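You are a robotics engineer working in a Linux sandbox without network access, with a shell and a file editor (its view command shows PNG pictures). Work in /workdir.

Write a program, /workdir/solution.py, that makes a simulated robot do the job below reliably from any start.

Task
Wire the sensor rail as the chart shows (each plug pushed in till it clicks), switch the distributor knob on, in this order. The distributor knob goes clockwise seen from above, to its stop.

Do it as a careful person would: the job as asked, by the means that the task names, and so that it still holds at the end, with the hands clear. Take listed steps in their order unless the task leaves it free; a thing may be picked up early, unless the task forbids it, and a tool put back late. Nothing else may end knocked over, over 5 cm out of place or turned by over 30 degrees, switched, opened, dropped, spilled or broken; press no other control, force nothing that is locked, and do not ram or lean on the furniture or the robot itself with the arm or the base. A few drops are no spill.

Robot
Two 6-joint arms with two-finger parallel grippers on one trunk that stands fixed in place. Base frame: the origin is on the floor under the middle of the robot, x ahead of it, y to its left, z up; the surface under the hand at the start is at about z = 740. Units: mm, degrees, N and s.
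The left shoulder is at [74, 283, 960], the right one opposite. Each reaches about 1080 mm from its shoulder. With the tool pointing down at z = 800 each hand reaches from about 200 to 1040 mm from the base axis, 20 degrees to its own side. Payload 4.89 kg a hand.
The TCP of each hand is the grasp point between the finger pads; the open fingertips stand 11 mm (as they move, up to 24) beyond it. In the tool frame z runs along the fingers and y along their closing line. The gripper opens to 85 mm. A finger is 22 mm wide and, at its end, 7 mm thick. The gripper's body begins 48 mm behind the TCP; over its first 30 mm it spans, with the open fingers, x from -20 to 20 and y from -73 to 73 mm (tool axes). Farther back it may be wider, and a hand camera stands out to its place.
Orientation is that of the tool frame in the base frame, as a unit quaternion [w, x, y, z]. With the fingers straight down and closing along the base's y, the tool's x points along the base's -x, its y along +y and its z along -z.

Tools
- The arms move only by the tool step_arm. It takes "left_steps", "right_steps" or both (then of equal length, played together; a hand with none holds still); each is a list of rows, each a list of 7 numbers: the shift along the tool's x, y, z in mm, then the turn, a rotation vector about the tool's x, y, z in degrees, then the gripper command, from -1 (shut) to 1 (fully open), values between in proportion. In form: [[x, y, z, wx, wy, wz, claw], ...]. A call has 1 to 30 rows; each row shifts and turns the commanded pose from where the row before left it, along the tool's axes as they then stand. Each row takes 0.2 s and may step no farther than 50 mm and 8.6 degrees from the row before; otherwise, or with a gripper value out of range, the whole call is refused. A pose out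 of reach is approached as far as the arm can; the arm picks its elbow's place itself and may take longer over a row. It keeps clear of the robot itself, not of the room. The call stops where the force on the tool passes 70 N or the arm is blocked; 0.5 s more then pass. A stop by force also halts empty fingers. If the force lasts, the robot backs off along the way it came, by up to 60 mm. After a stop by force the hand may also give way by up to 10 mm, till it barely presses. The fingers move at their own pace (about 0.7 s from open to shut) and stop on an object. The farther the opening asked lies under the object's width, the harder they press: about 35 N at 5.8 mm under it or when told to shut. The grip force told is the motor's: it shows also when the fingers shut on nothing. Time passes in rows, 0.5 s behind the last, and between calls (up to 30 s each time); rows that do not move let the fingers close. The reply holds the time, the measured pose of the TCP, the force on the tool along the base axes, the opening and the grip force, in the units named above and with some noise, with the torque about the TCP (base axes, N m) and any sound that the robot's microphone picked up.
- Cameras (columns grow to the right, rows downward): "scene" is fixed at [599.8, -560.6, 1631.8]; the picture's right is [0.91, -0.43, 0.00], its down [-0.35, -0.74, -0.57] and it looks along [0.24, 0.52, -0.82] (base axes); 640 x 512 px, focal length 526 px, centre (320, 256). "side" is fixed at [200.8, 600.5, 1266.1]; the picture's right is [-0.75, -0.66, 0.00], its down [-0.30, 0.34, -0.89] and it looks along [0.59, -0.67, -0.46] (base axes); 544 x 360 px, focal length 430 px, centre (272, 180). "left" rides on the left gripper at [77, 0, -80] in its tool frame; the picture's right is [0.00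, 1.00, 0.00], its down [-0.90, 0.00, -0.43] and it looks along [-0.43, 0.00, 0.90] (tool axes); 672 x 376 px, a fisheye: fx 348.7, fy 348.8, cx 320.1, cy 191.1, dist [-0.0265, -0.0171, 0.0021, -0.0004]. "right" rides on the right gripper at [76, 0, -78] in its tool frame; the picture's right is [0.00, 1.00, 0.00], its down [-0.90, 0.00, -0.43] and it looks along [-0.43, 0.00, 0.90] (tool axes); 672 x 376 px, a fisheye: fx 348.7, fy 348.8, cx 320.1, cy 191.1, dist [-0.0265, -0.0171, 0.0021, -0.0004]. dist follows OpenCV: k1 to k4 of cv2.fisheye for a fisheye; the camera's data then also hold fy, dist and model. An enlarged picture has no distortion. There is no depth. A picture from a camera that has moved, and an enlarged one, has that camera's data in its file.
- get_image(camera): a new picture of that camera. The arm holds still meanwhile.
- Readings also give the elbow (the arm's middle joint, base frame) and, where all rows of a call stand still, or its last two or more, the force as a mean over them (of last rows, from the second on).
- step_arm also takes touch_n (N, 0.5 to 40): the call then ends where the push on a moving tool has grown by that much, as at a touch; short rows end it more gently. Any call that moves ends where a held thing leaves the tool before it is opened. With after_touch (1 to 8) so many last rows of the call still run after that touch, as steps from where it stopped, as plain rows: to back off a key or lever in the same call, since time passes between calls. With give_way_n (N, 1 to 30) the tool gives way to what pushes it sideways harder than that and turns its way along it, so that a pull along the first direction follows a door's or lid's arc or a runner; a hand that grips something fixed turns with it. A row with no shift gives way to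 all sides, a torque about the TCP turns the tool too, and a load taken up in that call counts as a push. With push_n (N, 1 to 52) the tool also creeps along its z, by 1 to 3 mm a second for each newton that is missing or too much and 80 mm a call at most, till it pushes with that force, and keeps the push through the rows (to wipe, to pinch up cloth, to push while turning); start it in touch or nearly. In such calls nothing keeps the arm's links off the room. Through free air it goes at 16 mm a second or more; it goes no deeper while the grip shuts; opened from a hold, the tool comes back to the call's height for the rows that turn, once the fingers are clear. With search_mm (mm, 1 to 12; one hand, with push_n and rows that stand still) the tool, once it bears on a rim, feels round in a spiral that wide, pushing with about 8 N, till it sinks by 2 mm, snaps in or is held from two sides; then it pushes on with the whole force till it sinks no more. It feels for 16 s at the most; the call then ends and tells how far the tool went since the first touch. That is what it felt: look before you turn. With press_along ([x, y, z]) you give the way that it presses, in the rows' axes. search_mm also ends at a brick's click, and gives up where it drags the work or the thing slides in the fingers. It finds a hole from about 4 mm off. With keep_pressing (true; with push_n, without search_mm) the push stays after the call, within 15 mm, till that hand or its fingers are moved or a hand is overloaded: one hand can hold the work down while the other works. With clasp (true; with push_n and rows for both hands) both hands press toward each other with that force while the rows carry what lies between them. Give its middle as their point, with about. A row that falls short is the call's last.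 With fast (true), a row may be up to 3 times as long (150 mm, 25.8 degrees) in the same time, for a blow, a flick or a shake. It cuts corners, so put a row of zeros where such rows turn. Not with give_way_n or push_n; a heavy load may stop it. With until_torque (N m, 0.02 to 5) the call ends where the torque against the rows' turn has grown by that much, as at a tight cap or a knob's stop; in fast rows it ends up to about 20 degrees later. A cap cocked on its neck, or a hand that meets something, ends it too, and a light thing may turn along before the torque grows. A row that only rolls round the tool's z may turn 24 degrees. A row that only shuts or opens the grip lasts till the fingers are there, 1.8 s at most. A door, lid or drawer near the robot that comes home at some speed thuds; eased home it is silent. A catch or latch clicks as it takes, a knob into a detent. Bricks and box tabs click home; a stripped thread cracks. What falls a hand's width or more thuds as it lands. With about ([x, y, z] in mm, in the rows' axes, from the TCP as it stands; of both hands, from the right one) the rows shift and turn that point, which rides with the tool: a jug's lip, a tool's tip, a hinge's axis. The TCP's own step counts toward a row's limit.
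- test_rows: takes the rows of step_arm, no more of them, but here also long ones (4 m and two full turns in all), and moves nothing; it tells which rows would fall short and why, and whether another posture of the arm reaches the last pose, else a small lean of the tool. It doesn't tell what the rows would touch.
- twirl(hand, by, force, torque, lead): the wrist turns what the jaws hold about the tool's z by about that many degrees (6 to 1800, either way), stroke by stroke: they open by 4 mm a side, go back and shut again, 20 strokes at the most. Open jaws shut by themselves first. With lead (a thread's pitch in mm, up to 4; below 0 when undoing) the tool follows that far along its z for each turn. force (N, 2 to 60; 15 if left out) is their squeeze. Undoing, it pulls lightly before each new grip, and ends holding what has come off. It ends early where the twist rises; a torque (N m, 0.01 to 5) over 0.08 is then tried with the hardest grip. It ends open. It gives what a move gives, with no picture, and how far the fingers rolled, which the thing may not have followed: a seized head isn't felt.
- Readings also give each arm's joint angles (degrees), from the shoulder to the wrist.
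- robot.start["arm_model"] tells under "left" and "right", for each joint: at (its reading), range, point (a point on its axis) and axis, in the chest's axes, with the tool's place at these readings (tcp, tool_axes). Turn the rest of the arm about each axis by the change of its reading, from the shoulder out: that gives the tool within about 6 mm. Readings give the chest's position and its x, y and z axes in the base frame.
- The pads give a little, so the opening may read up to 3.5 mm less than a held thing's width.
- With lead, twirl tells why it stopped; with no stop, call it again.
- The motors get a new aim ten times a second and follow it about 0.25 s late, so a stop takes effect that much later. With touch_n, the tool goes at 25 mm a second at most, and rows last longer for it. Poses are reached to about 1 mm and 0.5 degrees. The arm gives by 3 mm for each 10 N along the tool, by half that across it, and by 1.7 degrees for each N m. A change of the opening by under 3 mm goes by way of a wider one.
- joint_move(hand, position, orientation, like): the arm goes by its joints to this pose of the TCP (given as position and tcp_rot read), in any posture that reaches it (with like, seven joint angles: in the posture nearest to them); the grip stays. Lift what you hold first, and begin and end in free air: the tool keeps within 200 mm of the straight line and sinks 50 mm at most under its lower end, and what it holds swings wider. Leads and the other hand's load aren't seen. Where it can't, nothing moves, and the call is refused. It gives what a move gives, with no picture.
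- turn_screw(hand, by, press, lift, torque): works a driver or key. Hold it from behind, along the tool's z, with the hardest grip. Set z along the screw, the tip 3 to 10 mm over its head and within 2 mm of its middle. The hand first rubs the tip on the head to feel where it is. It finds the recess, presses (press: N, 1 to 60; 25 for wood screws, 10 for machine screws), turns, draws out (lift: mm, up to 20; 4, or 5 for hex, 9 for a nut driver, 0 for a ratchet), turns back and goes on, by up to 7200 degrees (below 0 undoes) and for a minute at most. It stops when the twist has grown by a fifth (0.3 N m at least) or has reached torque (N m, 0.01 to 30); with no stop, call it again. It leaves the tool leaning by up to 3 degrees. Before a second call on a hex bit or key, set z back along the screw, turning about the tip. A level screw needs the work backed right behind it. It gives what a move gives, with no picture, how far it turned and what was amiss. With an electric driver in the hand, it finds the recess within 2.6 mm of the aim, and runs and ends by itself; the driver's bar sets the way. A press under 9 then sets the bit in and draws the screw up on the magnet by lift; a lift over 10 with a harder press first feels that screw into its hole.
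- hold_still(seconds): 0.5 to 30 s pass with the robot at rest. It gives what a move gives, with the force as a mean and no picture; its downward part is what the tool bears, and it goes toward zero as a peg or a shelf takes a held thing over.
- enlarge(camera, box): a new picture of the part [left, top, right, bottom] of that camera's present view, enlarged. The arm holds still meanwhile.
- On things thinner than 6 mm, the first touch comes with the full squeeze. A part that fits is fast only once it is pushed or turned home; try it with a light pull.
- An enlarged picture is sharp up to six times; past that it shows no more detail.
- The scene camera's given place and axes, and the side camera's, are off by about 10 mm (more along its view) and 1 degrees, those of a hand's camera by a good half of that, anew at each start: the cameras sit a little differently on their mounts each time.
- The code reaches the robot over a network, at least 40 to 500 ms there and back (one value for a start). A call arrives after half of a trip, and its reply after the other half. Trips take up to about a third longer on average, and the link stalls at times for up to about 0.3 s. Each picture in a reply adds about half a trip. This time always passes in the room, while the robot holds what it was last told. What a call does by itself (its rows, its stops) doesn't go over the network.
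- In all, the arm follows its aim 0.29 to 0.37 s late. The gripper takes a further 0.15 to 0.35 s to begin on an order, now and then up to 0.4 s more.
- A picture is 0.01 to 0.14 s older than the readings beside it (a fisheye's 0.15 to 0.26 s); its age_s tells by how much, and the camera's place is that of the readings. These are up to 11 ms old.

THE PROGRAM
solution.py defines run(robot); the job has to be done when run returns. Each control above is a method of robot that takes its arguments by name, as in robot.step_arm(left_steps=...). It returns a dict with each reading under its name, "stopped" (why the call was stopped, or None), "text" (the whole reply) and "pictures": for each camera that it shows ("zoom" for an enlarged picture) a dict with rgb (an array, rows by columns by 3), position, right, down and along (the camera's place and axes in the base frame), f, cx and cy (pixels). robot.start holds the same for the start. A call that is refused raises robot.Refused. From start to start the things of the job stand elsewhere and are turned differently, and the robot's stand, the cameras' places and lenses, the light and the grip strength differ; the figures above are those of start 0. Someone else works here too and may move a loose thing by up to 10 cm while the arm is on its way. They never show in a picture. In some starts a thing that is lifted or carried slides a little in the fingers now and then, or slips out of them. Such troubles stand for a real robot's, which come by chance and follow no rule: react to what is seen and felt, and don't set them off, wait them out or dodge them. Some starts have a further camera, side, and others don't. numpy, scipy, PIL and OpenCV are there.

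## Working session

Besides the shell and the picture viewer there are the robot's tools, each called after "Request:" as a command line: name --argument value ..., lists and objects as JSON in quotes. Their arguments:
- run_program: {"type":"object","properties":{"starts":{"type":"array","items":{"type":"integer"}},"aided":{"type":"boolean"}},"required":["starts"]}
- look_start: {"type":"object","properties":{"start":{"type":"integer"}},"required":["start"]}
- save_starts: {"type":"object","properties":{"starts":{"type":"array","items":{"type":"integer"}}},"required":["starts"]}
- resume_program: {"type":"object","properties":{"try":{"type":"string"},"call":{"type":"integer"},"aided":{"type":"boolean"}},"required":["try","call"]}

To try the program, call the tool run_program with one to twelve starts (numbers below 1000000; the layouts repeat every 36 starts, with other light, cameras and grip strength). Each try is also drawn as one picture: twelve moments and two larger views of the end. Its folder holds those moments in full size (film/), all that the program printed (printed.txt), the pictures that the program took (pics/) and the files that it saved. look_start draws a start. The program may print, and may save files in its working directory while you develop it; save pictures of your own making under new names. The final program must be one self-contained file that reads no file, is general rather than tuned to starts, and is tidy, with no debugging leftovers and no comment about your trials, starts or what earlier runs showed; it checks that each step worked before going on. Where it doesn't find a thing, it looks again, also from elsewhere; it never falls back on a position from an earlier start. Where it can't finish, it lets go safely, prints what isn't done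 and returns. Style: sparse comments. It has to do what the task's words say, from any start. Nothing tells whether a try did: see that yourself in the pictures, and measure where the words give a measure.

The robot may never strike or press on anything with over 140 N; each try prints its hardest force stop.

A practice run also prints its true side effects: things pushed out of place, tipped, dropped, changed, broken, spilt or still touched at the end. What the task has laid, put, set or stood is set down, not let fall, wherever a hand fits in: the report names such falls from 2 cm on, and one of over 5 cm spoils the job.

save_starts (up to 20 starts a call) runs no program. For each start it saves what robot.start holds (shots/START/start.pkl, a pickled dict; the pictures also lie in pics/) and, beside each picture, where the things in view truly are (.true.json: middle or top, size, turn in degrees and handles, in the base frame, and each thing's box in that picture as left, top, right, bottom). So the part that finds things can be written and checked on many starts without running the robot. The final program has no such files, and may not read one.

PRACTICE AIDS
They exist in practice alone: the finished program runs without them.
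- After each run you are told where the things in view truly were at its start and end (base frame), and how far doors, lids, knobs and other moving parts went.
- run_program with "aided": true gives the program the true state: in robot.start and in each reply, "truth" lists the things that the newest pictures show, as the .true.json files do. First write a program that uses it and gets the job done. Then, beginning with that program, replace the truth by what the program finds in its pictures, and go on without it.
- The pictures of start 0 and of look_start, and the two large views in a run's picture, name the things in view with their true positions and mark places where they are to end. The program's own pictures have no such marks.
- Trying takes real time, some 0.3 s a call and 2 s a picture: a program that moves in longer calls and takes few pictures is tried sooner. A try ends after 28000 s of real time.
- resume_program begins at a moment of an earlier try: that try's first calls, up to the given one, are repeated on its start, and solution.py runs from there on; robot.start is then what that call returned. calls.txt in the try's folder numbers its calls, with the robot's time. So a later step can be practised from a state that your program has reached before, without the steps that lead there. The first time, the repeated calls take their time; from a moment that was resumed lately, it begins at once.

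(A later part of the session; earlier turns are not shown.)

```bash
cd /workdir && cat src/d_job.py
```

```text
@dataclass
class Hold:
    """A plug in the fingers, or hanging from them by its cable: its tip and its direction in the tool's frame."""
    tip: np.ndarray
    way: np.ndarray
    least_opening: float

    def pose(self, tip, yaw=0.0):
        """The tool's pose that holds the plug level, with its tip at a point."""
        axes = tool_axes(yaw, np.degrees(np.arctan2(self.way[2], -self.way[0])))
        return tip - axes @ self.tip, axes


class Job:
    def __init__(self, robot):
        self.robot = robot
        self.hands = [Hand(robot, "left"), Hand(robot, "right")]
        self.hand = self.hands[1]
        self.seated = {}
        self.leads = []
        self.refused = []
        self.left_lying = []
        self.wire = None
        self.moves = []
        self.pops = 0
        self.setbacks = 0

    def use(self, hand):
        for other in self.hands:
            if other is not hand:
                other.park()
        self.hand = hand
        return hand

    def prepare(self):
        frame = find_rail(self.use(self.hands[1]))
        for hand in self.hands[::-1]:
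            hand.frame = frame
            calibrate(self.use(hand))
            frame = hand.frame

    @property
    def open_wires(self):
        return [wire for wire in CHART if not all(name in self.seated for name in wire[:2])]

    @property
    def loops(self):
        return [finished(wire) for wire in CHART if wire not in self.open_wires]

    def hands_near(self, point):
        """Both hands, the handier one for this place first."""
        side = (self.hand.frame[0] @ point + self.hand.frame[1])[1]
        return sorted(self.hands, key=lambda hand: -hand.sign * side - 200 * (hand is self.hand))

    def view_from(self, eye):
        hand, pose = next((hand, pose) for hand in self.hands_near(eye) for lower in range(0, 200, 20)
                          if hand.reaches([pose := hand.camera_pose(eye - lower * Z, tool_axes(0, -2))]))
        self.use(hand).go(hand.rise(150) + [pose], opening=18, step=48, settle=1)
        bands = [np.array(band) + eye[1] for band in ((-620, -410, -200), (200, 410, 620), (-210, 0, 210))]
        views = [hand.look(lattice(np.zeros(3), X, Y, [-400, 40], band)) for band in bands if abs(band[1]) < 600]
        return TopView(views, (-420, 110), (-620, 620))

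    def survey(self):
        """Find the leads that still have a loose plug, from as many viewpoints as it takes."""
        unsure = {colour: [wire for wire in self.open_wires if wire[2] == colour] for _, _, colour in self.open_wires}
        options, found = {colour: [] for colour in unsure}, {}
        for eye in VIEWPOINTS:
            top = self.view_from(np.array(eye, float))
            for plug in self.seated.values():
                top.hide(plug)
            for colour, wires in list(unsure.items()):
                seated = [self.seated[name] for wire in wires for name in wire[:2] if name in self.seated]
                options[colour] += possible_leads(top, colour, len(wires), seated, self.leads)
                found[colour] = likeliest_leads(options[colour], len(wires))
                if sum(lead.doubt < 14 - self.setbacks for lead in found[colour]) == len(wires):
                    del unsure[colour]
            if not unsure:
                break
        self.leads = [lead for leads in found.values() for lead in leads]

    def has_room(self, pose):
        """Whether the gripper keeps off the rail and the seated plugs."""
        if pose[0][0] < -120:
            return True
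        gaps = [gripper_gap(pose, plug.points) - PLUG_R for plug in self.seated.values()]
        return min(gaps + [gripper_gap(pose, rail_points())]) > 3

    def hand_that_reaches(self, poses):
        return next((hand for hand in self.hands_near((poses[0][0] + poses[-1][0]) / 2) if hand.reaches(poses)), None)

    def choose_hand(self, point, yaw, goal, goal_yaw=0.0, pitches=(15, 20, 25, 10)):
        """A hand and a pitch with which the fingers can grasp at one point and go to another, or None."""
        for pitch in pitches:
            ends = grasp_pose(point, yaw, pitch), grasp_pose(goal, goal_yaw, pitch)
            if abs(yaw) < 135 and self.has_room(ends[0]):
                hand = self.hand_that_reaches([(place + rise * Z, axes) for place, axes in ends for rise in (0, 90)])
                if hand:
                    return hand, pitch
        return None

    def hand_for(self, plug, socket):
        if not plug.score or any(np.linalg.norm(plug.position - place) < 6 for place in self.refused):
            return None
        return self.choose_hand(plug.along(BODY_MIDDLE), plug.yaw, seated_plug(plug.colour, socket).along(BODY_MIDDLE))

    def can_lift(self, lead):
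        return all(np.linalg.norm(lead.middle - place) > 8 for place in self.left_lying)

    def cables_besides(self, lead, index):
        """All cables, but for the stretch of this lead around one place along its path."""
        rest = lead.path[np.abs(np.arange(len(lead.path)) - index) > 14]
        return [replace(other, path=rest) if other is lead else other for other in self.leads + self.loops]

    def crowded(self, pose, lead, index, opening, own_plug=None):
        leads = self.cables_besides(lead, index)
        plugs = [end for other in leads for end in other.ends if end is not own_plug]
        return crowding(pose, plugs, [other.path for other in leads], opening)

    def cable_grips(self, lead, indices):
        """Where the fingers have room on a lead's cable, as (crowding, index, point, yaw toward the left plug)."""
        for i in indices:
            point, yaw = lead.path[i] * [1, 1, 0] + CABLE_R * Z, float(yaw_of(lead.path[i - 3] - lead.path[i + 3]))
            crowd = self.crowded(grasp_pose(point, yaw), lead, i, CABLE_OPENING)
            if crowd < 0.9 + 0.06 * self.setbacks and all(np.linalg.norm(point - place) > 14 for place in self.refused):
                yield crowd + max(0, TABLE_EDGE - 15 - point[0]) / 150, i, point, yaw

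    def hover(self, hand, point, yaw, pitch, aside=0.0):
        """A close picture of a point along the line on which the fingers would approach it, or from beside that."""
        point_aside = point + aside * heading(np.array(yaw + 90))
        poses = (hand.camera_pose(point_aside - 215 * tool_axes(yaw, pitch + more)[:, 2], tool_axes(yaw, pitch + more + lean))
                 for more in (0, 7, 14, -7) for lean in range(-8, 8, 2))
        pose = next((p for p in poses if hand.spare_reach(*p) > 8), None)
        if pose is None:
            raise Trouble("the place is out of the camera's reach")
        self.use(hand).go(hand.rise(135) + [pose], opening=OPENING, step=48, settle=2)
        return close_view(hand.look(lattice(point, X, Y, [-48, 48], [-48, 48])), point)

    def check_clear(self, top, cables, point, yaw, inner, outer):
        """Shadows can pass for a black cable, so black counts only where one is known to be near."""
        near = any(distance_to(point[:2], lead.path[:, :2]) < 32 for lead in cables if lead.colour == "black")
        if clutter_beside(top, ["yellow"] + ["black"] * near, point, yaw, inner, outer) > 18 * max(1, self.setbacks - 4):
            raise Trouble("a cable lies in the fingers' way")

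    def close_on(self, hand, point, yaw, pitch, opening, widths):
        """Come down along the fingers, and shut them on a thing whose width is to be within widths."""
        position, axes = grasp_pose(point, yaw, pitch)
        back = -axes[:, 2]
        hand.go([(position + 100 * back, axes), (position + 62 * back, axes)], opening=opening)
        hand.trim(lambda: position + 62 * back - hand.position, 1.2, 2)
        stopped = hand.shift(-56 * back, step=5, touch_n=10)
        if not stopped:
            hand.shift(position - (3 if point[2] < PLUG_R + 2 else 0) * back - hand.position, step=1, touch_n=4)
        if hand.position[2] > position[2] + 3.2:
            raise Trouble("the fingers met something on their way down")
        hand.grip(0)
        if not widths[0] < hand.opening < widths[1]:
            raise Trouble(f"the fingers closed to {hand.opening:.1f} mm")

    def take_plug(self, hand, lead, guess, pitch):
        self.refused.append(guess.position)
        point = guess.along(BODY_MIDDLE)
        top = self.hover(hand, point, guess.yaw, pitch)
        seen = find_again(top, guess)
        if seen is None:
            raise Trouble("the plug is not where it was")
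        cables = self.cables_besides(lead, lead.index_of(guess))
        self.check_clear(top, cables, seen.along(BODY_MIDDLE), seen.yaw, 9.5, OPENING / 2 + 8)
        toward = np.sign((hand.frame[0].T @ (hand.shoulder - hand.frame[1]) - point) @ heading(np.array(guess.yaw + 90)))
        plug = fit_plug([top, self.hover(hand, point, guess.yaw, pitch, 85 * toward)], seen)
        if plug.score < 0.3 or plug.position[2] > 40:
            raise Trouble("the plug's outline could not be made out")
        self.close_on(hand, plug.along(BODY_MIDDLE), plug.yaw, np.clip(pitch - plug.dip, 5, 30), OPENING, PLUG_WIDTHS)
        self.refused = []
        tip, way = hand.axes.T @ (plug.along(TIP) - hand.position), hand.axes.T @ plug.axes[:, 0]
        return Hold(tip * [1, 0, 1], unit(way * [1, 0, 1]), PLUG_WIDTHS[0] - 0.5)

    def take_cable(self, hand, lead, index, point, yaw):
        self.refused.append(point)
        top = self.hover(hand, point, yaw, 0)
        seen = find_cable(top, lead.colour, point, yaw)
        if seen is None:
            raise Trouble("the cable is not where it was")
        self.check_clear(top, self.cables_besides(lead, index), *seen, 6.5, CABLE_OPENING / 2 + 8)
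        self.close_on(hand, *seen, 0, CABLE_OPENING, CABLE_WIDTHS)
        self.refused = []

    def haul(self, hand, poses, least_opening, **how):
        """Move with a lead in the fingers."""
        stopped = hand.follow(poses, step=20, **how)
        if hand.opening < least_opening:
            raise Trouble("the lead slipped out of the fingers")
        if stopped or np.linalg.norm(hand.position - poses[-1][0]) > 8:
            raise Trouble("the lead could not be carried to its place")

    def carry(self, hand, hold, tip, yaw=0.0, height=80.0):
        """Over everything else to a place above the tip's goal, slowly enough to feel a cable going taut."""
        above, axes = hold.pose(tip * [1, 1, 0] + height * Z, yaw)
        lifted = hand.target + hand.axes[:, 2] * min(above[2] - hand.target[2], height) / hand.axes[2, 2]
        self.haul(hand, [(lifted, None), (above, axes)], hold.least_opening, touch_n=7)

    def push_in(self, hand, hold, socket):
        """Returns whether the plug clicked in."""
        mouth = socket_point(socket)
        self.carry(hand, hold, mouth - 14 * X)
        if hand.follow([hold.pose(mouth - 14 * X)], step=5, touch_n=8) or hand.opening < hold.least_opening:
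            return False
        hand.trim(lambda: (mouth - hand.point(hold.tip)) * [0, 1, 1], 0.7)
        mark = len(hand.heard)
        hand.shift(8 * X, step=4, touch_n=8) or hand.shift(24 * X, step=1, touch_n=17)
        if "snap" not in hand.heard[mark:] and hand.opening > hold.least_opening:
            hand.follow([], settle=3, push_n=20, search_mm=6, press_along=list(hand.axes.T @ X))
            hand.aim = hand.measured
        if "snap" in hand.heard[mark:]:
            return True
        hand.shift((mouth - 16 * X - hand.point(hold.tip)) * X, step=4)
        return False

    def let_go(self, hand):
        """Open just enough, as a neighbouring plug may be close, and draw back along the fingers."""
        hand.move(hand.position, opening=max(18.0, hand.opening if hand.claw > -1 else 0))
        hand.follow([(hand.target - 70 * hand.axes[:, 2], None)], step=15)

    def put_down(self, hand, hold, spot):
        self.carry(hand, hold, spot.along(TIP), spot.yaw)
        if not hand.follow([hold.pose(spot.along(TIP) + 8 * Z, spot.yaw)], step=5, touch_n=7):
            hand.shift(-10 * Z, step=1, touch_n=4)
        self.let_go(hand)

    def plug_in(self, lead, plug, socket):
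        choice = self.hand_for(plug, socket)
        if choice is None:
            self.refused, self.left_lying = [], []
            raise Trouble("the plug cannot be grasped")
        hand, pitch = choice
        hold = self.take_plug(hand, lead, plug, pitch)
        if not self.push_in(hand, hold, socket):
            self.put_down(hand, hold, replace(plug, position=plug.position - max(0, plug.position[0] + 60) * X))
            raise Trouble(f"the plug did not click into {socket}")
        self.seated[socket] = seated_plug(plug.colour, socket)
        self.leads[self.leads.index(lead)] = replace(lead, ends=tuple(self.seated[socket] if end is plug else end for end in lead.ends))
        self.moves, self.left_lying = [], []
        self.let_go(hand)

    def lay_out(self, lead, spots):
        """Lift a lead by its bend, clear of all else, and lay it out on the best of the spots that a hand can reach."""
        middle, span = len(lead.path) // 2, min(25, 11 + 3 * max(0, self.setbacks - 4))
        covered = any(depth_in(footprint(loop), lead.points) > 0 for loop in self.loops)
        plugs = np.mean([end.position for end in lead.ends], axis=0)
        grips = [(2 * crowd + abs(i - middle) / 8, i, point, yaw)
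                 for crowd, i, point, yaw in self.cable_grips(lead, range(middle - span, middle + span + 1))]
        for (_, i, point, yaw), (_, spot) in sorted(itertools.product(grips, spots), key=lambda pair: pair[0][0] + pair[1][0]):
            yaw = wrap(2 * yaw) / 2
            hang = HANG + 4 * abs(i - middle)
            up = arch(point, yaw, hang, (0.0 if covered else 0.6) * (plugs - point) * [1, 1, 0])
            hands = (hand for hand in self.hands_near((point + spot.middle) / 2) if hand.reaches([up[0], up[-1]]))
            hand = next((hand for hand in hands if laying(hand, spot, yaw, hang)), None)
            if hand:
                break
        else:
            self.refused = []
            self.left_lying.append(lead.middle)
            raise Trouble("the lead cannot be lifted")
        self.moves.append(spot)
        down = laying(hand, spot, yaw, hang)
        self.take_cable(hand, lead, i, point, yaw)
        self.haul(hand, [(place + hand.target - up[0][0], None) for place, _ in up[1:]], CABLE_WIDTHS[0], touch_n=7)
        self.haul(hand, down[:1], CABLE_WIDTHS[0], settle=3)
        self.haul(hand, down[1:-1] + [(down[-1][0] + 12 * Z, None)], CABLE_WIDTHS[0])
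        hand.shift(-11 * Z, step=2, touch_n=4)
        self.let_go(hand)

    def drag(self, lead, plug, socket):
        """Draw the loose plug of a half-wired lead by its cable to where it can be grasped for its socket."""
        fixed, end = partner_of(socket), lead.index_of(plug)
        spots = []
        for spot in (swung(plug.colour, fixed, float(yaw)) for yaw in range(-110, 111, 5) if abs(yaw) > 20):
            cost = np.linalg.norm(spot.position - plug.position) / 600 + (spot.yaw * (SOCKETS[socket] - SOCKETS[fixed]) < 0)
            cost += sum(2 * crowded_by(spot, other) for other in self.leads if other is not lead) + 3 * (not self.hand_for(spot, socket))
            spots.append((cost + sum(2 * hindrance(spot, wire) for wire in CHART if wire not in self.open_wires), spot))
        options = []
        for crowd, i, point, yaw in self.cable_grips(lead, [abs(end - n) for n in range(7, 46, 2)]):
            length = 4 * abs(i - end)
            enclosed = any(depth_in(footprint(loop), point[None]) > 0 for loop in self.loops)
            for cost, spot in spots:
                goal = spot.along(TAIL - length)
                cost += 2 * crowd + 1.5 * enclosed + length / 120 + max(0, TABLE_EDGE + 30 - goal[0]) / 40
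                cost += crowding(grasp_pose(goal, spot.yaw), [], [loop.path for loop in self.loops], CABLE_OPENING)
                options.append((cost, i, point, wrap(yaw + 180 * (end > 0)), length, spot))
        for _, i, point, yaw, length, spot in sorted(options, key=itemgetter(0)):
            choice = self.choose_hand(point, yaw, spot.along(TAIL - length), spot.yaw, [0])
            if choice:
                break
        else:
            self.refused = []
            raise Trouble("neither the plug nor its cable can be grasped")
        hand = choice[0]
        self.take_cable(hand, lead, i, point, yaw)
        hand.shift(hand.axes[:, 0] * np.clip(plug.along(TIP)[0] + 60, 10, 70) + 8 * Z, step=10, touch_n=5)
        self.put_down(hand, Hold(np.array([TAIL - TIP - length, 0, FINGERTIP - PLUG_R]), -X, CABLE_WIDTHS[0]), spot)

    def feel_seated(self, plugs):
        """Grip each plug where it should sit and push it home. Returns whether all were there."""
        lost = False
        for plug in plugs:
            point = plug.along(BODY_MIDDLE)
            position, axes = grasp_pose(point, 0, 20)
            hand = self.hand_that_reaches([(position, axes)])
            self.use(hand).go(hand.rise(150) + [(position - 100 * axes[:, 2], axes)], opening=18.5, step=48)
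            try:
                self.close_on(hand, point, 0, 20, 18.5, PLUG_WIDTHS)
                hand.shift(12 * X, step=1, touch_n=17)
            except Trouble:
                if hand.claw == -1 and hand.opening < PLUG_WIDTHS[0]:
                    print(f"The plug in {plug.socket} has come out.")
                    del self.seated[plug.socket]
                    lost = True
            self.let_go(hand)
        return not lost

    def recover(self):
        """After a step that went wrong: set down what is held, and get clear."""
        hand = self.hand
        if hand.claw == -1 and hand.opening > 2 and hand.position[2] > 35:
            if hand.position[0] > -75:
                hand.shift((-75 - hand.position[0]) * X, step=10, touch_n=6)
            hand.shift((24 - hand.position[2]) * Z, step=4, touch_n=5)
        self.let_go(hand)

    def advance(self):
        """Take the next step: plug something in, or make room for that."""
        planner = Planner(self.hands, self.hand_for, self.can_lift, self.moves)
        loose = [lead for lead in self.leads if len(lead.loose) == 2]
        begun = [lead for lead in self.leads if len(lead.loose) == 1]
        wires = [wire for wire in self.open_wires if not any(name in self.seated for name in wire[:2])]

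        def plan():
            return planner.plan(loose, wires, [self.wire] if self.moves and self.wire in wires else [])[1]

        def move(lead, steps, keep_clear=(), goal=None):
            def clash(spot):
                others = 1.5 * sum(overlap(spot, other) for other in self.leads if other is not lead)
                if goal:
                    return others + 12 * (not planner.lifters(spot) & planner.layers(goal))
                return others + 1.5 * sum(step.blocked_by(spot) for step in keep_clear) + 0.5 * sum(overlap(spot, loop) for loop in self.loops)

            self.lay_out(lead, planner.parking(lead, loose, wires, [step.wire for _, step, _ in steps], clash))

        if begun:
            lead, plug = begun[0], begun[0].loose[0]
            socket = partner_of(next(end.socket for end in lead.ends if end.socket))
            free = self.hand_for(plug, socket) and self.crowded(usual_grasp(plug), lead, lead.index_of(plug), OPENING, plug) < 1.0
            in_way = [other for other in loose if planner.lifters(other) and crowded_by(plug, other) > (0.75 if free else 0.3)]
            if in_way and len(self.moves) < 3:
                move(in_way[0], plan())
            elif free:
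                self.plug_in(lead, plug, socket)
            else:
                self.drag(lead, plug, socket)
            return
        steps = plan()
        if not steps:
            raise Trouble("no lead for the open wires was found")
        source, step, aside = steps[0]
        self.wire = step.wire
        if aside:
            move(max(aside, key=step.blocked_by), steps, [step])
        elif step.lead is not source:
            move(source, steps, goal=step.lead)
        else:
            self.plug_in(source, step.first, step.socket)

    def wire_up(self):
        for _ in range(80):
            try:
                pops = sum(hand.heard.count("pop") for hand in self.hands)
                if pops > self.pops:
                    self.feel_seated(list(self.seated.values()))
                    self.pops = pops
                if self.open_wires:
                    self.survey()
                    self.advance()
                else:
                    top = self.view_from(np.array(VIEWPOINTS[0], float))
                    if self.feel_seated([plug for plug in self.seated.values() if not still_seated(top, plug)]):
                        return
                self.setbacks = 0
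            except Trouble as trouble:
                print(f"Trying again: {trouble}.")
                self.recover()
                self.setbacks += 1
                if self.setbacks > 14:
                    break
        raise Trouble("the wiring could not be finished")

    def lamp_light(self, hand):
        """How bright the distributor's lamp is, against the housing around it."""
        pose = next(p for p in (hand.facing(LAMP, 230, tool_axes(0, pitch)) for pitch in range(5, 50, 5)) if hand.spare_reach(*p) > 10)
        hand.go(hand.rise(170) + [pose], opening=60, settle=2)
        view = hand.look(lattice(LAMP, X, Y, [-40, 40], [-30, 90]))
        image, _ = view.warp(lattice(LAMP, X, Y, np.arange(-10, 10.1, 0.5), np.arange(-10, 10.1, 0.5)))
        return np.median(image[16:25, 16:25, 1]) / np.median(image[..., 1])

    def switch_on(self):
        def pose(hand, lean, yaw, lift):
            outward = yaw_of(KNOB - hand.frame[0].T @ (hand.shoulder - hand.frame[1]))
            axes = turn("ZYZ", outward, -lean, yaw - outward) @ tool_axes()
            return KNOB + (3 + lean / 6) * Z - (FINGERTIP + lift) * axes[:, 2], axes

        hand, lean = next((hand, lean) for lean in range(0, 40, 3) for hand in self.hands_near(KNOB)
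                          if hand.spare_reach(*pose(hand, lean, 0, 0)) > 15)
        unlit = self.lamp_light(self.use(hand))
        for _ in range(3):
            hand.go([pose(hand, lean, 45, 60), pose(hand, lean, 45, 25)], opening=34)
            hand.trim(lambda: pose(hand, lean, 45, 25)[0] - hand.position, 1.0)
            hand.follow([pose(hand, lean, 45, 0)], step=3, touch_n=6)
            hand.grip(10)
            at_stop = hand.follow([pose(hand, lean, yaw, 0) for yaw in range(42, -79, -3)], until_torque=0.4)
            hand.move(hand.position, hand.axes, opening=30)
            hand.follow([(hand.target - 60 * hand.axes[:, 2], None)], step=15)
            if at_stop and self.lamp_light(hand) > 1.8 * unlit:
                return
        raise Trouble("the knob did not reach its stop with the lamp lit")


def run(robot):
    job = Job(robot)
    try:
        job.prepare()
        job.wire_up()
        job.switch_on()
        print("The rail is wired and the distributor is on.")
    except (Trouble, robot.Refused) as trouble:
        job.recover()
        missing = [f"the lead from {a} to {b}" for a, b, _ in job.open_wires] + ["switching the distributor on"]
        print(f"Giving up: {trouble}. Not done: {', '.join(missing)}.")
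    job.hand.park()
    for hand in job.hands:
        hand.withdraw(*hand.home)
```

```bash
cd /workdir && cat src/dev.py && cat src/x_drop.py && cat t14.py && cat brief.py && cat tops2.py && cat off.py
```

```text
import pickle, time as _time
LOG = []
def _jpg(p):
    q = dict(p); q['rgb'] = cv2.imencode('.jpg', p['rgb'][:, :, ::-1], [cv2.IMWRITE_JPEG_QUALITY, 96, cv2.IMWRITE_JPEG_SAMPLING_FACTOR, cv2.IMWRITE_JPEG_SAMPLING_FACTOR_444])[1]; return q
_look = Hand.look
def _dev_look(self, at=None):
    import sys
    v = _look(self, at)
    f = sys._getframe(1)
    while f.f_code.co_name.startswith('<'): f = f.f_back
    rec = dict(tag=f.f_code.co_name, side=self.side, pic=_jpg(v.picture), mount=self.mount.copy(), frame=self.frame, pos=self.position, axes=self.axes,
               opening=self.opening, clock=self.reply['clock'], truth=_TRUTH.get('t'))
    with open('log.pkl', 'ab') as fh: pickle.dump(rec, fh)
    return v
Hand.look = _dev_look
_TRUTH = {}
class _Spy:
    def __init__(s, r): s._r = r; s.start = r.start; s.Refused = r.Refused; s.n = 0
    def __getattr__(s, k):
        f = getattr(s._r, k)
        def g(**kw):
            r = f(**kw); s.n += 1
            if 'truth' in r and r['pictures']: _TRUTH['t'] = r['truth']
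            if k == 'step_arm':
                import sys
                side = 'left' if 'left_steps' in kw else 'right'
                fr = sys._getframe(1); names = []
                while fr and len(names) < 3:
                    if fr.f_code.co_name not in ('follow', 'move', 'shift', 'go', 'g'): names.append(fr.f_code.co_name)
                    fr = fr.f_back
                extra = [l[:110] for l in r['text'].split('\n') if not l.startswith(('left', 'right', 'chest', 'clock'))]
                with open('trace.txt', 'a') as fh: builtins.print(s.n, r['clock'], side[0], '<'.join(names[:2]), r[side + '_position'], 'F', r[side + '_ft_force'], 'o', r[side + '_opening'], r[side + '_gripper_force'], *extra, file=fh)
            return r
        return g
_run = run
def run(robot):
    _run(_Spy(robot))

_survey = Job.survey
_vf = Job.view_from
_N = [0]
def _dev_vf(self, eye):
    self._top = _vf(self, eye); self._views = getattr(self, '_views', 0) + 1
    if self._views == 1: self._top0 = self._top
    return self._top
def _dev_survey(self):
    self._views = 0; before = self.leads
    out = _survey(self)
    top = self._top0
    im = np.ascontiguousarray((_image(top) * 170).clip(0, 255).astype(np.uint8)[..., ::-1])
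    cv2.imwrite('raw%02d.jpg' % _N[0], im[::-1, ::-1])
    for l in self.leads + self.loops:
        cv2.polylines(im, [top.cells(l.path)[:, ::-1].round().astype(np.int32)], False, (255, 0, 0), 1)
        for p, c in zip(l.ends, ((0, 0, 255), (0, 160, 0))):
            a, b = top.cells(p.along(np.array([-18., 27])))[:, ::-1].round().astype(int)
            cv2.arrowedLine(im, tuple(map(int, a)), tuple(map(int, b)), c, 1)
    cv2.imwrite('top%02d.jpg' % _N[0], im[::-1, ::-1])
    with open('state.pkl', 'ab') as fh:
        pickle.dump(dict(n=_N[0], clock=self.hand.reply['clock'], seated=list(self.seated), views=self._views,
            leads=[dict(doubt=l.doubt, path=l.path, ends=[vars(p) for p in l.ends]) for l in self.leads + self.loops]), fh)
    print('S%d t=%.0f views %d leads %d/%d doubt' % (_N[0], self.hand.reply['clock'], self._views, len(self.leads), len(self.open_wires)), [int(l.doubt) for l in self.leads])
    _N[0] += 1
    return out
Job.view_from = _dev_vf; Job.survey = _dev_survey

import builtins
def print(*a):
    with open('log.txt', 'a') as fh: builtins.print(*a, file=fh)
    if str(a[0]).startswith(('Giving', 'Trying', 'The ', 'EXP')): builtins.print(*a)

_tv = TopView.__init__
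def _dev_tv(self, views, *a, **k):
    _tv(self, views, *a, **k); self.views = views
TopView.__init__ = _dev_tv
def _image(top):
    out = np.zeros(top.ground.shape, np.float32)
    for v in top.views:
        im, seen = v.warp(top.ground)
        light = im[seen & (top.ground[..., 0] > -280) & (top.ground[..., 0] < 0)]
        if len(light) > 100: out[seen] = (im / np.median(light[light.sum(1) >= np.median(light.sum(1))], axis=0))[seen]
    return out
def _after(owner, name, say):
    f = owner[name] if isinstance(owner, dict) else getattr(owner, name)
    def g(*a, **k):
        r = f(*a, **k); say(r, *a, **k); return r
    owner.__setitem__(name, g) if isinstance(owner, dict) else setattr(owner, name, g)
def _before(owner, name, say):
    f = getattr(owner, name)
    def g(*a, **k):
        say(*a, **k); return f(*a, **k)
    setattr(owner, name, g)
_after(globals(), 'fit_plug', lambda p, *a: print("  fit", p.position.round(1), round(p.yaw), round(p.dip), round(p.score, 2)))
_before(Job, 'plug_in', lambda s, lead, p, socket: print("plug", p.colour, p.position.round(), round(p.yaw), "->", socket))
_before(Job, 'drag', lambda s, lead, p, socket: print("drag", p.colour, p.position.round(), round(p.yaw)))
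_before(Job, 'put_down', lambda s, h, hold, p: print("  down", p.position.round(), round(p.yaw)))
_before(Job, 'take_cable', lambda s, h, lead, i, pt, yaw: print("relay" if len(lead.loose) == 2 else "  cable", lead.colour, lead.middle[:2].round(), "at", 4 * (i - len(lead.path) // 2), "->", s.moves and s.moves[-1].bend[:2].round()))
_before(Job, 'feel_seated', lambda s, plugs: plugs and print("feel", [p.socket for p in plugs]))
_after(Job, 'push_in', lambda ok, s, h, hold, socket: print("  insert", socket, (h.point(hold.tip) - socket_point(socket)).round(1), ok, h.reply['stopped'] and h.reply['stopped'][:60]))
_after(Job, 'lamp_light', lambda v, s, h: print("lamp", round(float(v), 2)))
def _say_plan(r, *a):
    import sys
    if sys._getframe(2).f_code.co_name == 'plan':
        print("plan", round(r[0], 2), [(s.wire[0], source and int(source.middle[1]), "" if s.lead is source else int(s.lead.middle[1]), [int(lead.middle[1]) for lead in aside]) for source, s, aside in r[1]])
_after(Planner, 'plan', _say_plan)

# practice only: let go of the load at chosen moments, to see the recovery
_haul = Job.haul
_COUNT = {}
def _drop_haul(self, hand, poses, least, **how):
    import sys
    who = sys._getframe(1).f_code.co_name
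    kind = (who, len(poses) if who == 'lay_out' else least)
    kind = 'up' if who == 'lay_out' and 'touch_n' in how else 'across' if 'settle' in how else 'down' if who == 'lay_out' else 'plug' if least > 5 else 'cable'
    _COUNT[kind] = _COUNT.get(kind, 0) + 1
    seed = int(abs(self.robot.start['left_position'][0]) * 10)
    hit = kind == 'plug' and _COUNT[kind] in (2 + seed % 3, 8 + seed % 4) or kind == ('up', 'across', 'across')[seed % 3] and _COUNT[kind] == 1 + seed // 3 % 2
    if hit:
        share = 0.3 + (seed // 7 % 5) / 8
        if kind == 'up': hand.follow(poses[:int(share * len(poses)) + 1], step=20)
        else:
            start = poses[0][0] if kind == 'plug' else hand.target
            hand.follow(([poses[0]] if kind == 'plug' else []) + [(start + share * (poses[-1][0] - start), None)], step=20)
        print('EXP drop', kind, hand.position.round())
        hand.grip(30); hand.shift(15 * Z); hand.grip(0)
        raise Trouble("the lead slipped out of the fingers")
    return _haul(self, hand, poses, least, **how)
Job.haul = _drop_haul
from off import *
import glob
rows=[]
for d in sorted(glob.glob('runs/01[1458]_start*')+glob.glob('runs/019*')+glob.glob('runs/02*')):
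    try: S=states(d)
    except Exception: continue
    for a,b in itertools.pairwise(S):
        new=set(b['seated'])-set(a['seated'])
        if len(new)!=1: continue
        s=new.pop()
        if partner_of(s) in a['seated']: continue
        wire=next(w for w in CHART if s in w); k=wire_sockets(wire).index(s)
        half=[l for l in b['leads'] if len(l.loose)==1]
        gone=[l for l in a['leads'] if not any(m.has(l.ends[0]) and m.has(l.ends[1]) for m in b['leads']) and l.colour==wire[2]]
        if len(half)!=1 or len(gone)!=1: continue
        p0,f0,p1=gone[0].ends[1-k],gone[0].ends[k],half[0].loose[0]; sg=2*k-1; y=SOCKETS[s]
        e=trailing(p0,s)
        rows.append((round(sg*(p0.position[1]-y)),round(p0.position[0]),round(sg*p0.yaw),'first',round(sg*(f0.position[1]-y)),round(f0.position[0]),'->',round(sg*(p1.position[1]-y)),round(p1.position[0]),round(sg*p1.yaw),'model',round(sg*(e.position[1]-y)),round(e.position[0]),round(sg*e.yaw),len(a['loops']),d[5:]))
for r in sorted(rows): print(*r)
import sys,re
out=''
for l in open(sys.argv[1]+('/log.txt' if __import__('os').path.exists(sys.argv[1]+'/log.txt') else '/printed.txt')):
    l=re.sub(r'\s+',' ',l.strip()).replace('[ ','[').replace('. 7.]',']').replace('. ',' ').replace('yellow','Y').replace('black','B')
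    if l.startswith('S') and ' t=' in l: m=re.match(r'(S\d+) t=(\d+) views (\d) leads (\S+)',l); out+='\n%s %s v%s %s'%m.groups()
    elif l.startswith('fit'): out+='' if ' 7 ]' in l else ' |'+l
    elif l.startswith('insert') and 'True' in l: out+=' OK'
    elif l.startswith('plan'): out+=' |plan '+l.split()[1]+' '+','.join(x[:2] for x in re.findall(r"\('(\w+)'",l))
    else: out+=' |'+l.replace('bring ','').replace('Trying again: ','!')
print(out)
import sys
from show import *
ims=[]
for a in sys.argv[2:]:
    d,ks=a.split(':')
    for k in ks.split(','): ims.append(lab(cv2.imread(f'runs/{d}/top{int(k):02d}.jpg')[20:470,180:1060,::-1],d.split('start')[1]+':'+k))
cols=int(sys.argv[1]); sheet(ims,cols,w=min(880,1800//cols))
from dl import *; from show import *
import time
exec(''.join(open(f'/workdir/src/{n}.py').read() for n in ('a_base','b_see','c_plan','d_job')))
class FakeRobot:
    def __init__(s,n): s.start=pickle.load(open(f'/workdir/shots/{n%36}/start.pkl','rb'))
def view(r): return View(pic(r),r['mount'],r['frame'])
def mkjob(n,frame):
    j=Job(FakeRobot(n))
    for h in j.hands: h.frame=frame
    return j
def states(d):
    out=[]
    for s in load(d+'/state.pkl'):
        L=[Lead(tuple(seated_plug(e['colour'],e['socket']) if e['socket'] else Plug(**e) for e in l['ends']),l['path'],l['doubt']) for l in s['leads']]
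        s['loops']=[l for l in L if not l.loose]; s['leads']=[l for l in L if l.loose]; out.append(s)
    return out
def setstate(j,s):
    j.leads=s['leads']
    j.seated={n:seated_plug(next(w[2] for w in CHART if n in w),n) for n in s['seated']}
```

```bash
cd /workdir && python brief.py runs/021_start21 | cut -c1-220 | head -120
```

```text
S0 69 v1 6/6 |plan 6.74 PA,TO,EJ,LI,ST,CL |plug Y [-104 -210] 12 -> PART OK
S1 127 v1 6/6 |plug Y [-69 -139] 24 -> PORT 8 |EXP drop plug [-76 -132 99.] |!the lead slipped out of the fingers.
S2 163 v1 6/6 |plug Y [-45 -113] 24 -> PORT 8 OK
S3 210 v1 5/5 |plan 6.38 TO,EJ,LI,ST,CL |plug Y [-140 -52] 24 -> TOOL OK
S4 269 v1 5/5 |plug Y [-134 -26] 60 -> PORT 6 |fit [-135 -28] 63 0 0.82 OK
S5 319 v1 4/4 |plan 5.54 EJ,LI,ST,CL |relay Y [-165 182.] at 0 -> [-317 218.]
S6 373 v1 4/4 |plan 3.49 EJ,LI,ST,CL |plug B [-73 11] -36 -> EJECT OK
S7 424 v1 4/4 |drag B [-23 -16] 24 |cable B [-100 -105.] at -108 -> [] |down [-81 16] 50
S8 462 v1 4/4 |plug B [-80 12] 48 -> PORT 4 OK
S9 504 v1 3/3 |plan 3.06 LI,ST,CL |relay B [-187 -331.] at 0 -> [-287 98.] |EXP drop up [-255 -372 185.] |!the lead slipped out of the fingers.
S10 538 v1 3/3 |plan 3.09 LI,ST,CL |relay B [-230 -358.] at 0 -> [-317 78.]
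S11 596 v1 3/3 |plan 1.72 LI,ST,CL |plug B [-128 28] 0 -> PORT 5 OK
S12 644 v1 3/3 |plug B [-116 137] 48 -> LIFT OK
S13 689 v1 2/2 |plan 1.55 ST,CL |plug Y [-122 182] 12 -> PORT 1 OK
S14 733 v1 2/2 |plug Y [-120 264] 48 -> STOP |EXP drop plug [-102 236 97.] |!the lead slipped out of the fingers.
S15 764 v1 2/2 |plug Y [-49 268] 36 -> STOP OK
S16 804 v1 1/1 |plan 1.36 CL |relay Y [-127 381.] at 0 -> [-287 318.]
S17 858 v1 1/1 |plan 0.4 CL |plug Y [-96 278] 0 -> PORT 2 OK
S18 908 v1 1/1 |drag Y [-28 176] 12 |cable Y [-103 121.] at -16 -> [] |down [-108 280] 60
S19 946 v1 1/1 |drag Y [-21 165] 24 |cable Y [-99 105.] at -16 -> [] |down [-108 280] 60
S20 1007 v4 1/1 |drag Y [-19 152] 12 |cable Y [-100 102.] at -20 -> [] |down [-108 280] 60
S21 1042 v1 1/1 |drag Y [-22 135] 0 |cable Y [-103 99.] at -16 -> [] |!a cable lies in the fingers' way.
S22 1056 v1 1/1 |drag Y [-22 135] 0 |cable Y [-102 99.] at -32 -> [] |down [-108 280] 60
S23 1092 v1 1/1 |drag Y [-35 165] 24 |cable Y [-107 110.] at -28 -> [] |!a cable lies in the fingers' way.
S24 1104 v1 1/1 |drag Y [-35 165] 24 |cable Y [-107 110.] at -40 -> [] |down [-170 302] 80
S25 1155 v3 1/1 |drag Y [-69 161] 24 |cable Y [-120 103.] at -40 -> [] |!a cable lies in the fingers' way.
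S26 1173 v1 1/1 |drag Y [-67 163] 24 |cable Y [-120 104.] at -56 -> [] |down [-108 280] 60
S27 1215 v2 1/1 |drag Y [-55 163] 24 |cable Y [-116 115.] at -40 -> [] |!a cable lies in the fingers' way.
S28 1227 v1 1/1 |drag Y [-51 165] 24 |cable Y [-113 116.] at -16 -> [] |!a cable lies in the fingers' way.
S29 1243 v1 1/1 |drag Y [-51 165] 24 |cable Y [-114 116.] at -56 -> [] |down [-108 280] 60
S30 1300 v4 1/1 |drag Y [-52 139] 0 |cable Y [-116 112.] at -44 -> [] |!a cable lies in the fingers' way.
S31 1317 v2 1/1 |drag Y [-54 138] 12 |cable Y [-116 111.] at -40 -> [] |!a cable lies in the fingers' way.
S32 1335 v2 1/1 |drag Y [-54 138] 12 |cable Y [-116 111.] at -56 -> [] |down [-108 280] 60
S33 1394 v4 1/1 |drag Y [-37 221] 5 |!neither the plug nor its cable can be grasped.
S34 1427 v4 1/1 |drag Y [-38 214] -9 |!neither the plug nor its cable can be grasped.
S35 1460 v4 1/1 |drag Y [-36 223] 5 |!neither the plug nor its cable can be grasped.
S36 1492 v4 1/1 |drag Y [-36 221] 3 |!neither the plug nor its cable can be grasped.
S37 1523 v4 1/1 |drag Y [-37 221] 5 |!neither the plug nor its cable can be grasped.
S38 1556 v4 1/1 |drag Y [-37 221] 5 |!neither the plug nor its cable can be grasped.
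S39 1590 v4 1/1 |drag Y [-35 223] 6 |cable Y [-101 150.] at -92 -> [] |down [-108 280] 60 |!the lead could not be carried to its place.
S40 1646 v4 1/1 |drag Y [-38 219] 4 |cable Y [-102 149.] at -116 -> [] |down [-268 294] 110 |!the lead could not be carried to its place.
S41 1702 v4 1/1 |drag Y [-36 220] 5 |cable Y [-101 149.] at -116 -> [] |down [-268 294] 110 |!the lead could not be carried to its place.
S42 1757 v4 1/1 |drag Y [-38 221] 4 |cable Y [-102 149.] at -124 -> [] |down [-252 299] 105 |feel ['PART', 'PORT 8', 'TOOL', 'PORT 6', 'EJECT', 'PORT 4', 'PORT 5', 'LIFT', 'PORT 1', 'STOP', 'PORT 2'] |The plug in STOP ha
S43 1979 v3 2/2 |plug Y [-248 317] 108 -> STOP OK
S44 2057 v4 1/1 |drag Y [-62 102] -12 |cable Y [-119 105.] at -40 -> [] |!the cable is not where it was.
S45 2095 v4 1/1 |drag Y [-62 102] -12 |cable Y [-119 105.] at -48 -> [] |!the cable is not where it was.
S46 2132 v4 1/1 |drag Y [-58 105] 0 |cable Y [-117 104.] at -64 -> [] |!a cable lies in the fingers' way.
S47 2168 v4 1/1 |drag Y [-62 102] -12 |!neither the plug nor its cable can be grasped.
S48 2202 v4 1/1 |drag Y [-62 102] -12 |cable Y [-120 105.] at -40 -> [] |!the cable is not where it was.
S49 2240 v4 1/1 |drag Y [-62 102] -12 |cable Y [-119 105.] at -56 -> [] |!a cable lies in the fingers' way.
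S50 2277 v4 1/1 |drag Y [-62 102] -12 |cable Y [-120 105.] at -160 -> [] |!a cable lies in the fingers' way.
S51 2315 v4 1/1 |drag Y [-58 105] 0 |cable Y [-117 104.] at -120 -> [] |!a cable lies in the fingers' way.
S52 2352 v4 1/1 |drag Y [-62 102] -12 |cable Y [-119 106.] at -136 -> [] |!a cable lies in the fingers' way.
S53 2389 v4 1/1 |drag Y [-62 102] -12 |cable Y [-119 105.] at -96 -> [] |!a cable lies in the fingers' way.
S54 2427 v4 1/1 |drag Y [-62 102] -12 |cable Y [-119 105.] at -80 -> [] |!a cable lies in the fingers' way.
S55 2463 v4 1/1 |drag Y [-62 102] -12 |!neither the plug nor its cable can be grasped.
S56 2497 v4 1/1 |drag Y [-62 102] -12 |cable Y [-119 105.] at -40 -> [] |!the cable is not where it was.
S57 2535 v4 1/1 |drag Y [-62 102] -12 |cable Y [-120 106.] at -136 -> [] |!a cable lies in the fingers' way.
S58 2573 v4 1/1 |drag Y [-62 102] -12 |cable Y [-121 106.] at -44 -> [] |!the cable is not where it was. |Giving up: the wiring could not be finished Not done: the lead from CLAMP to PORT 2, switching the distributor on.
```

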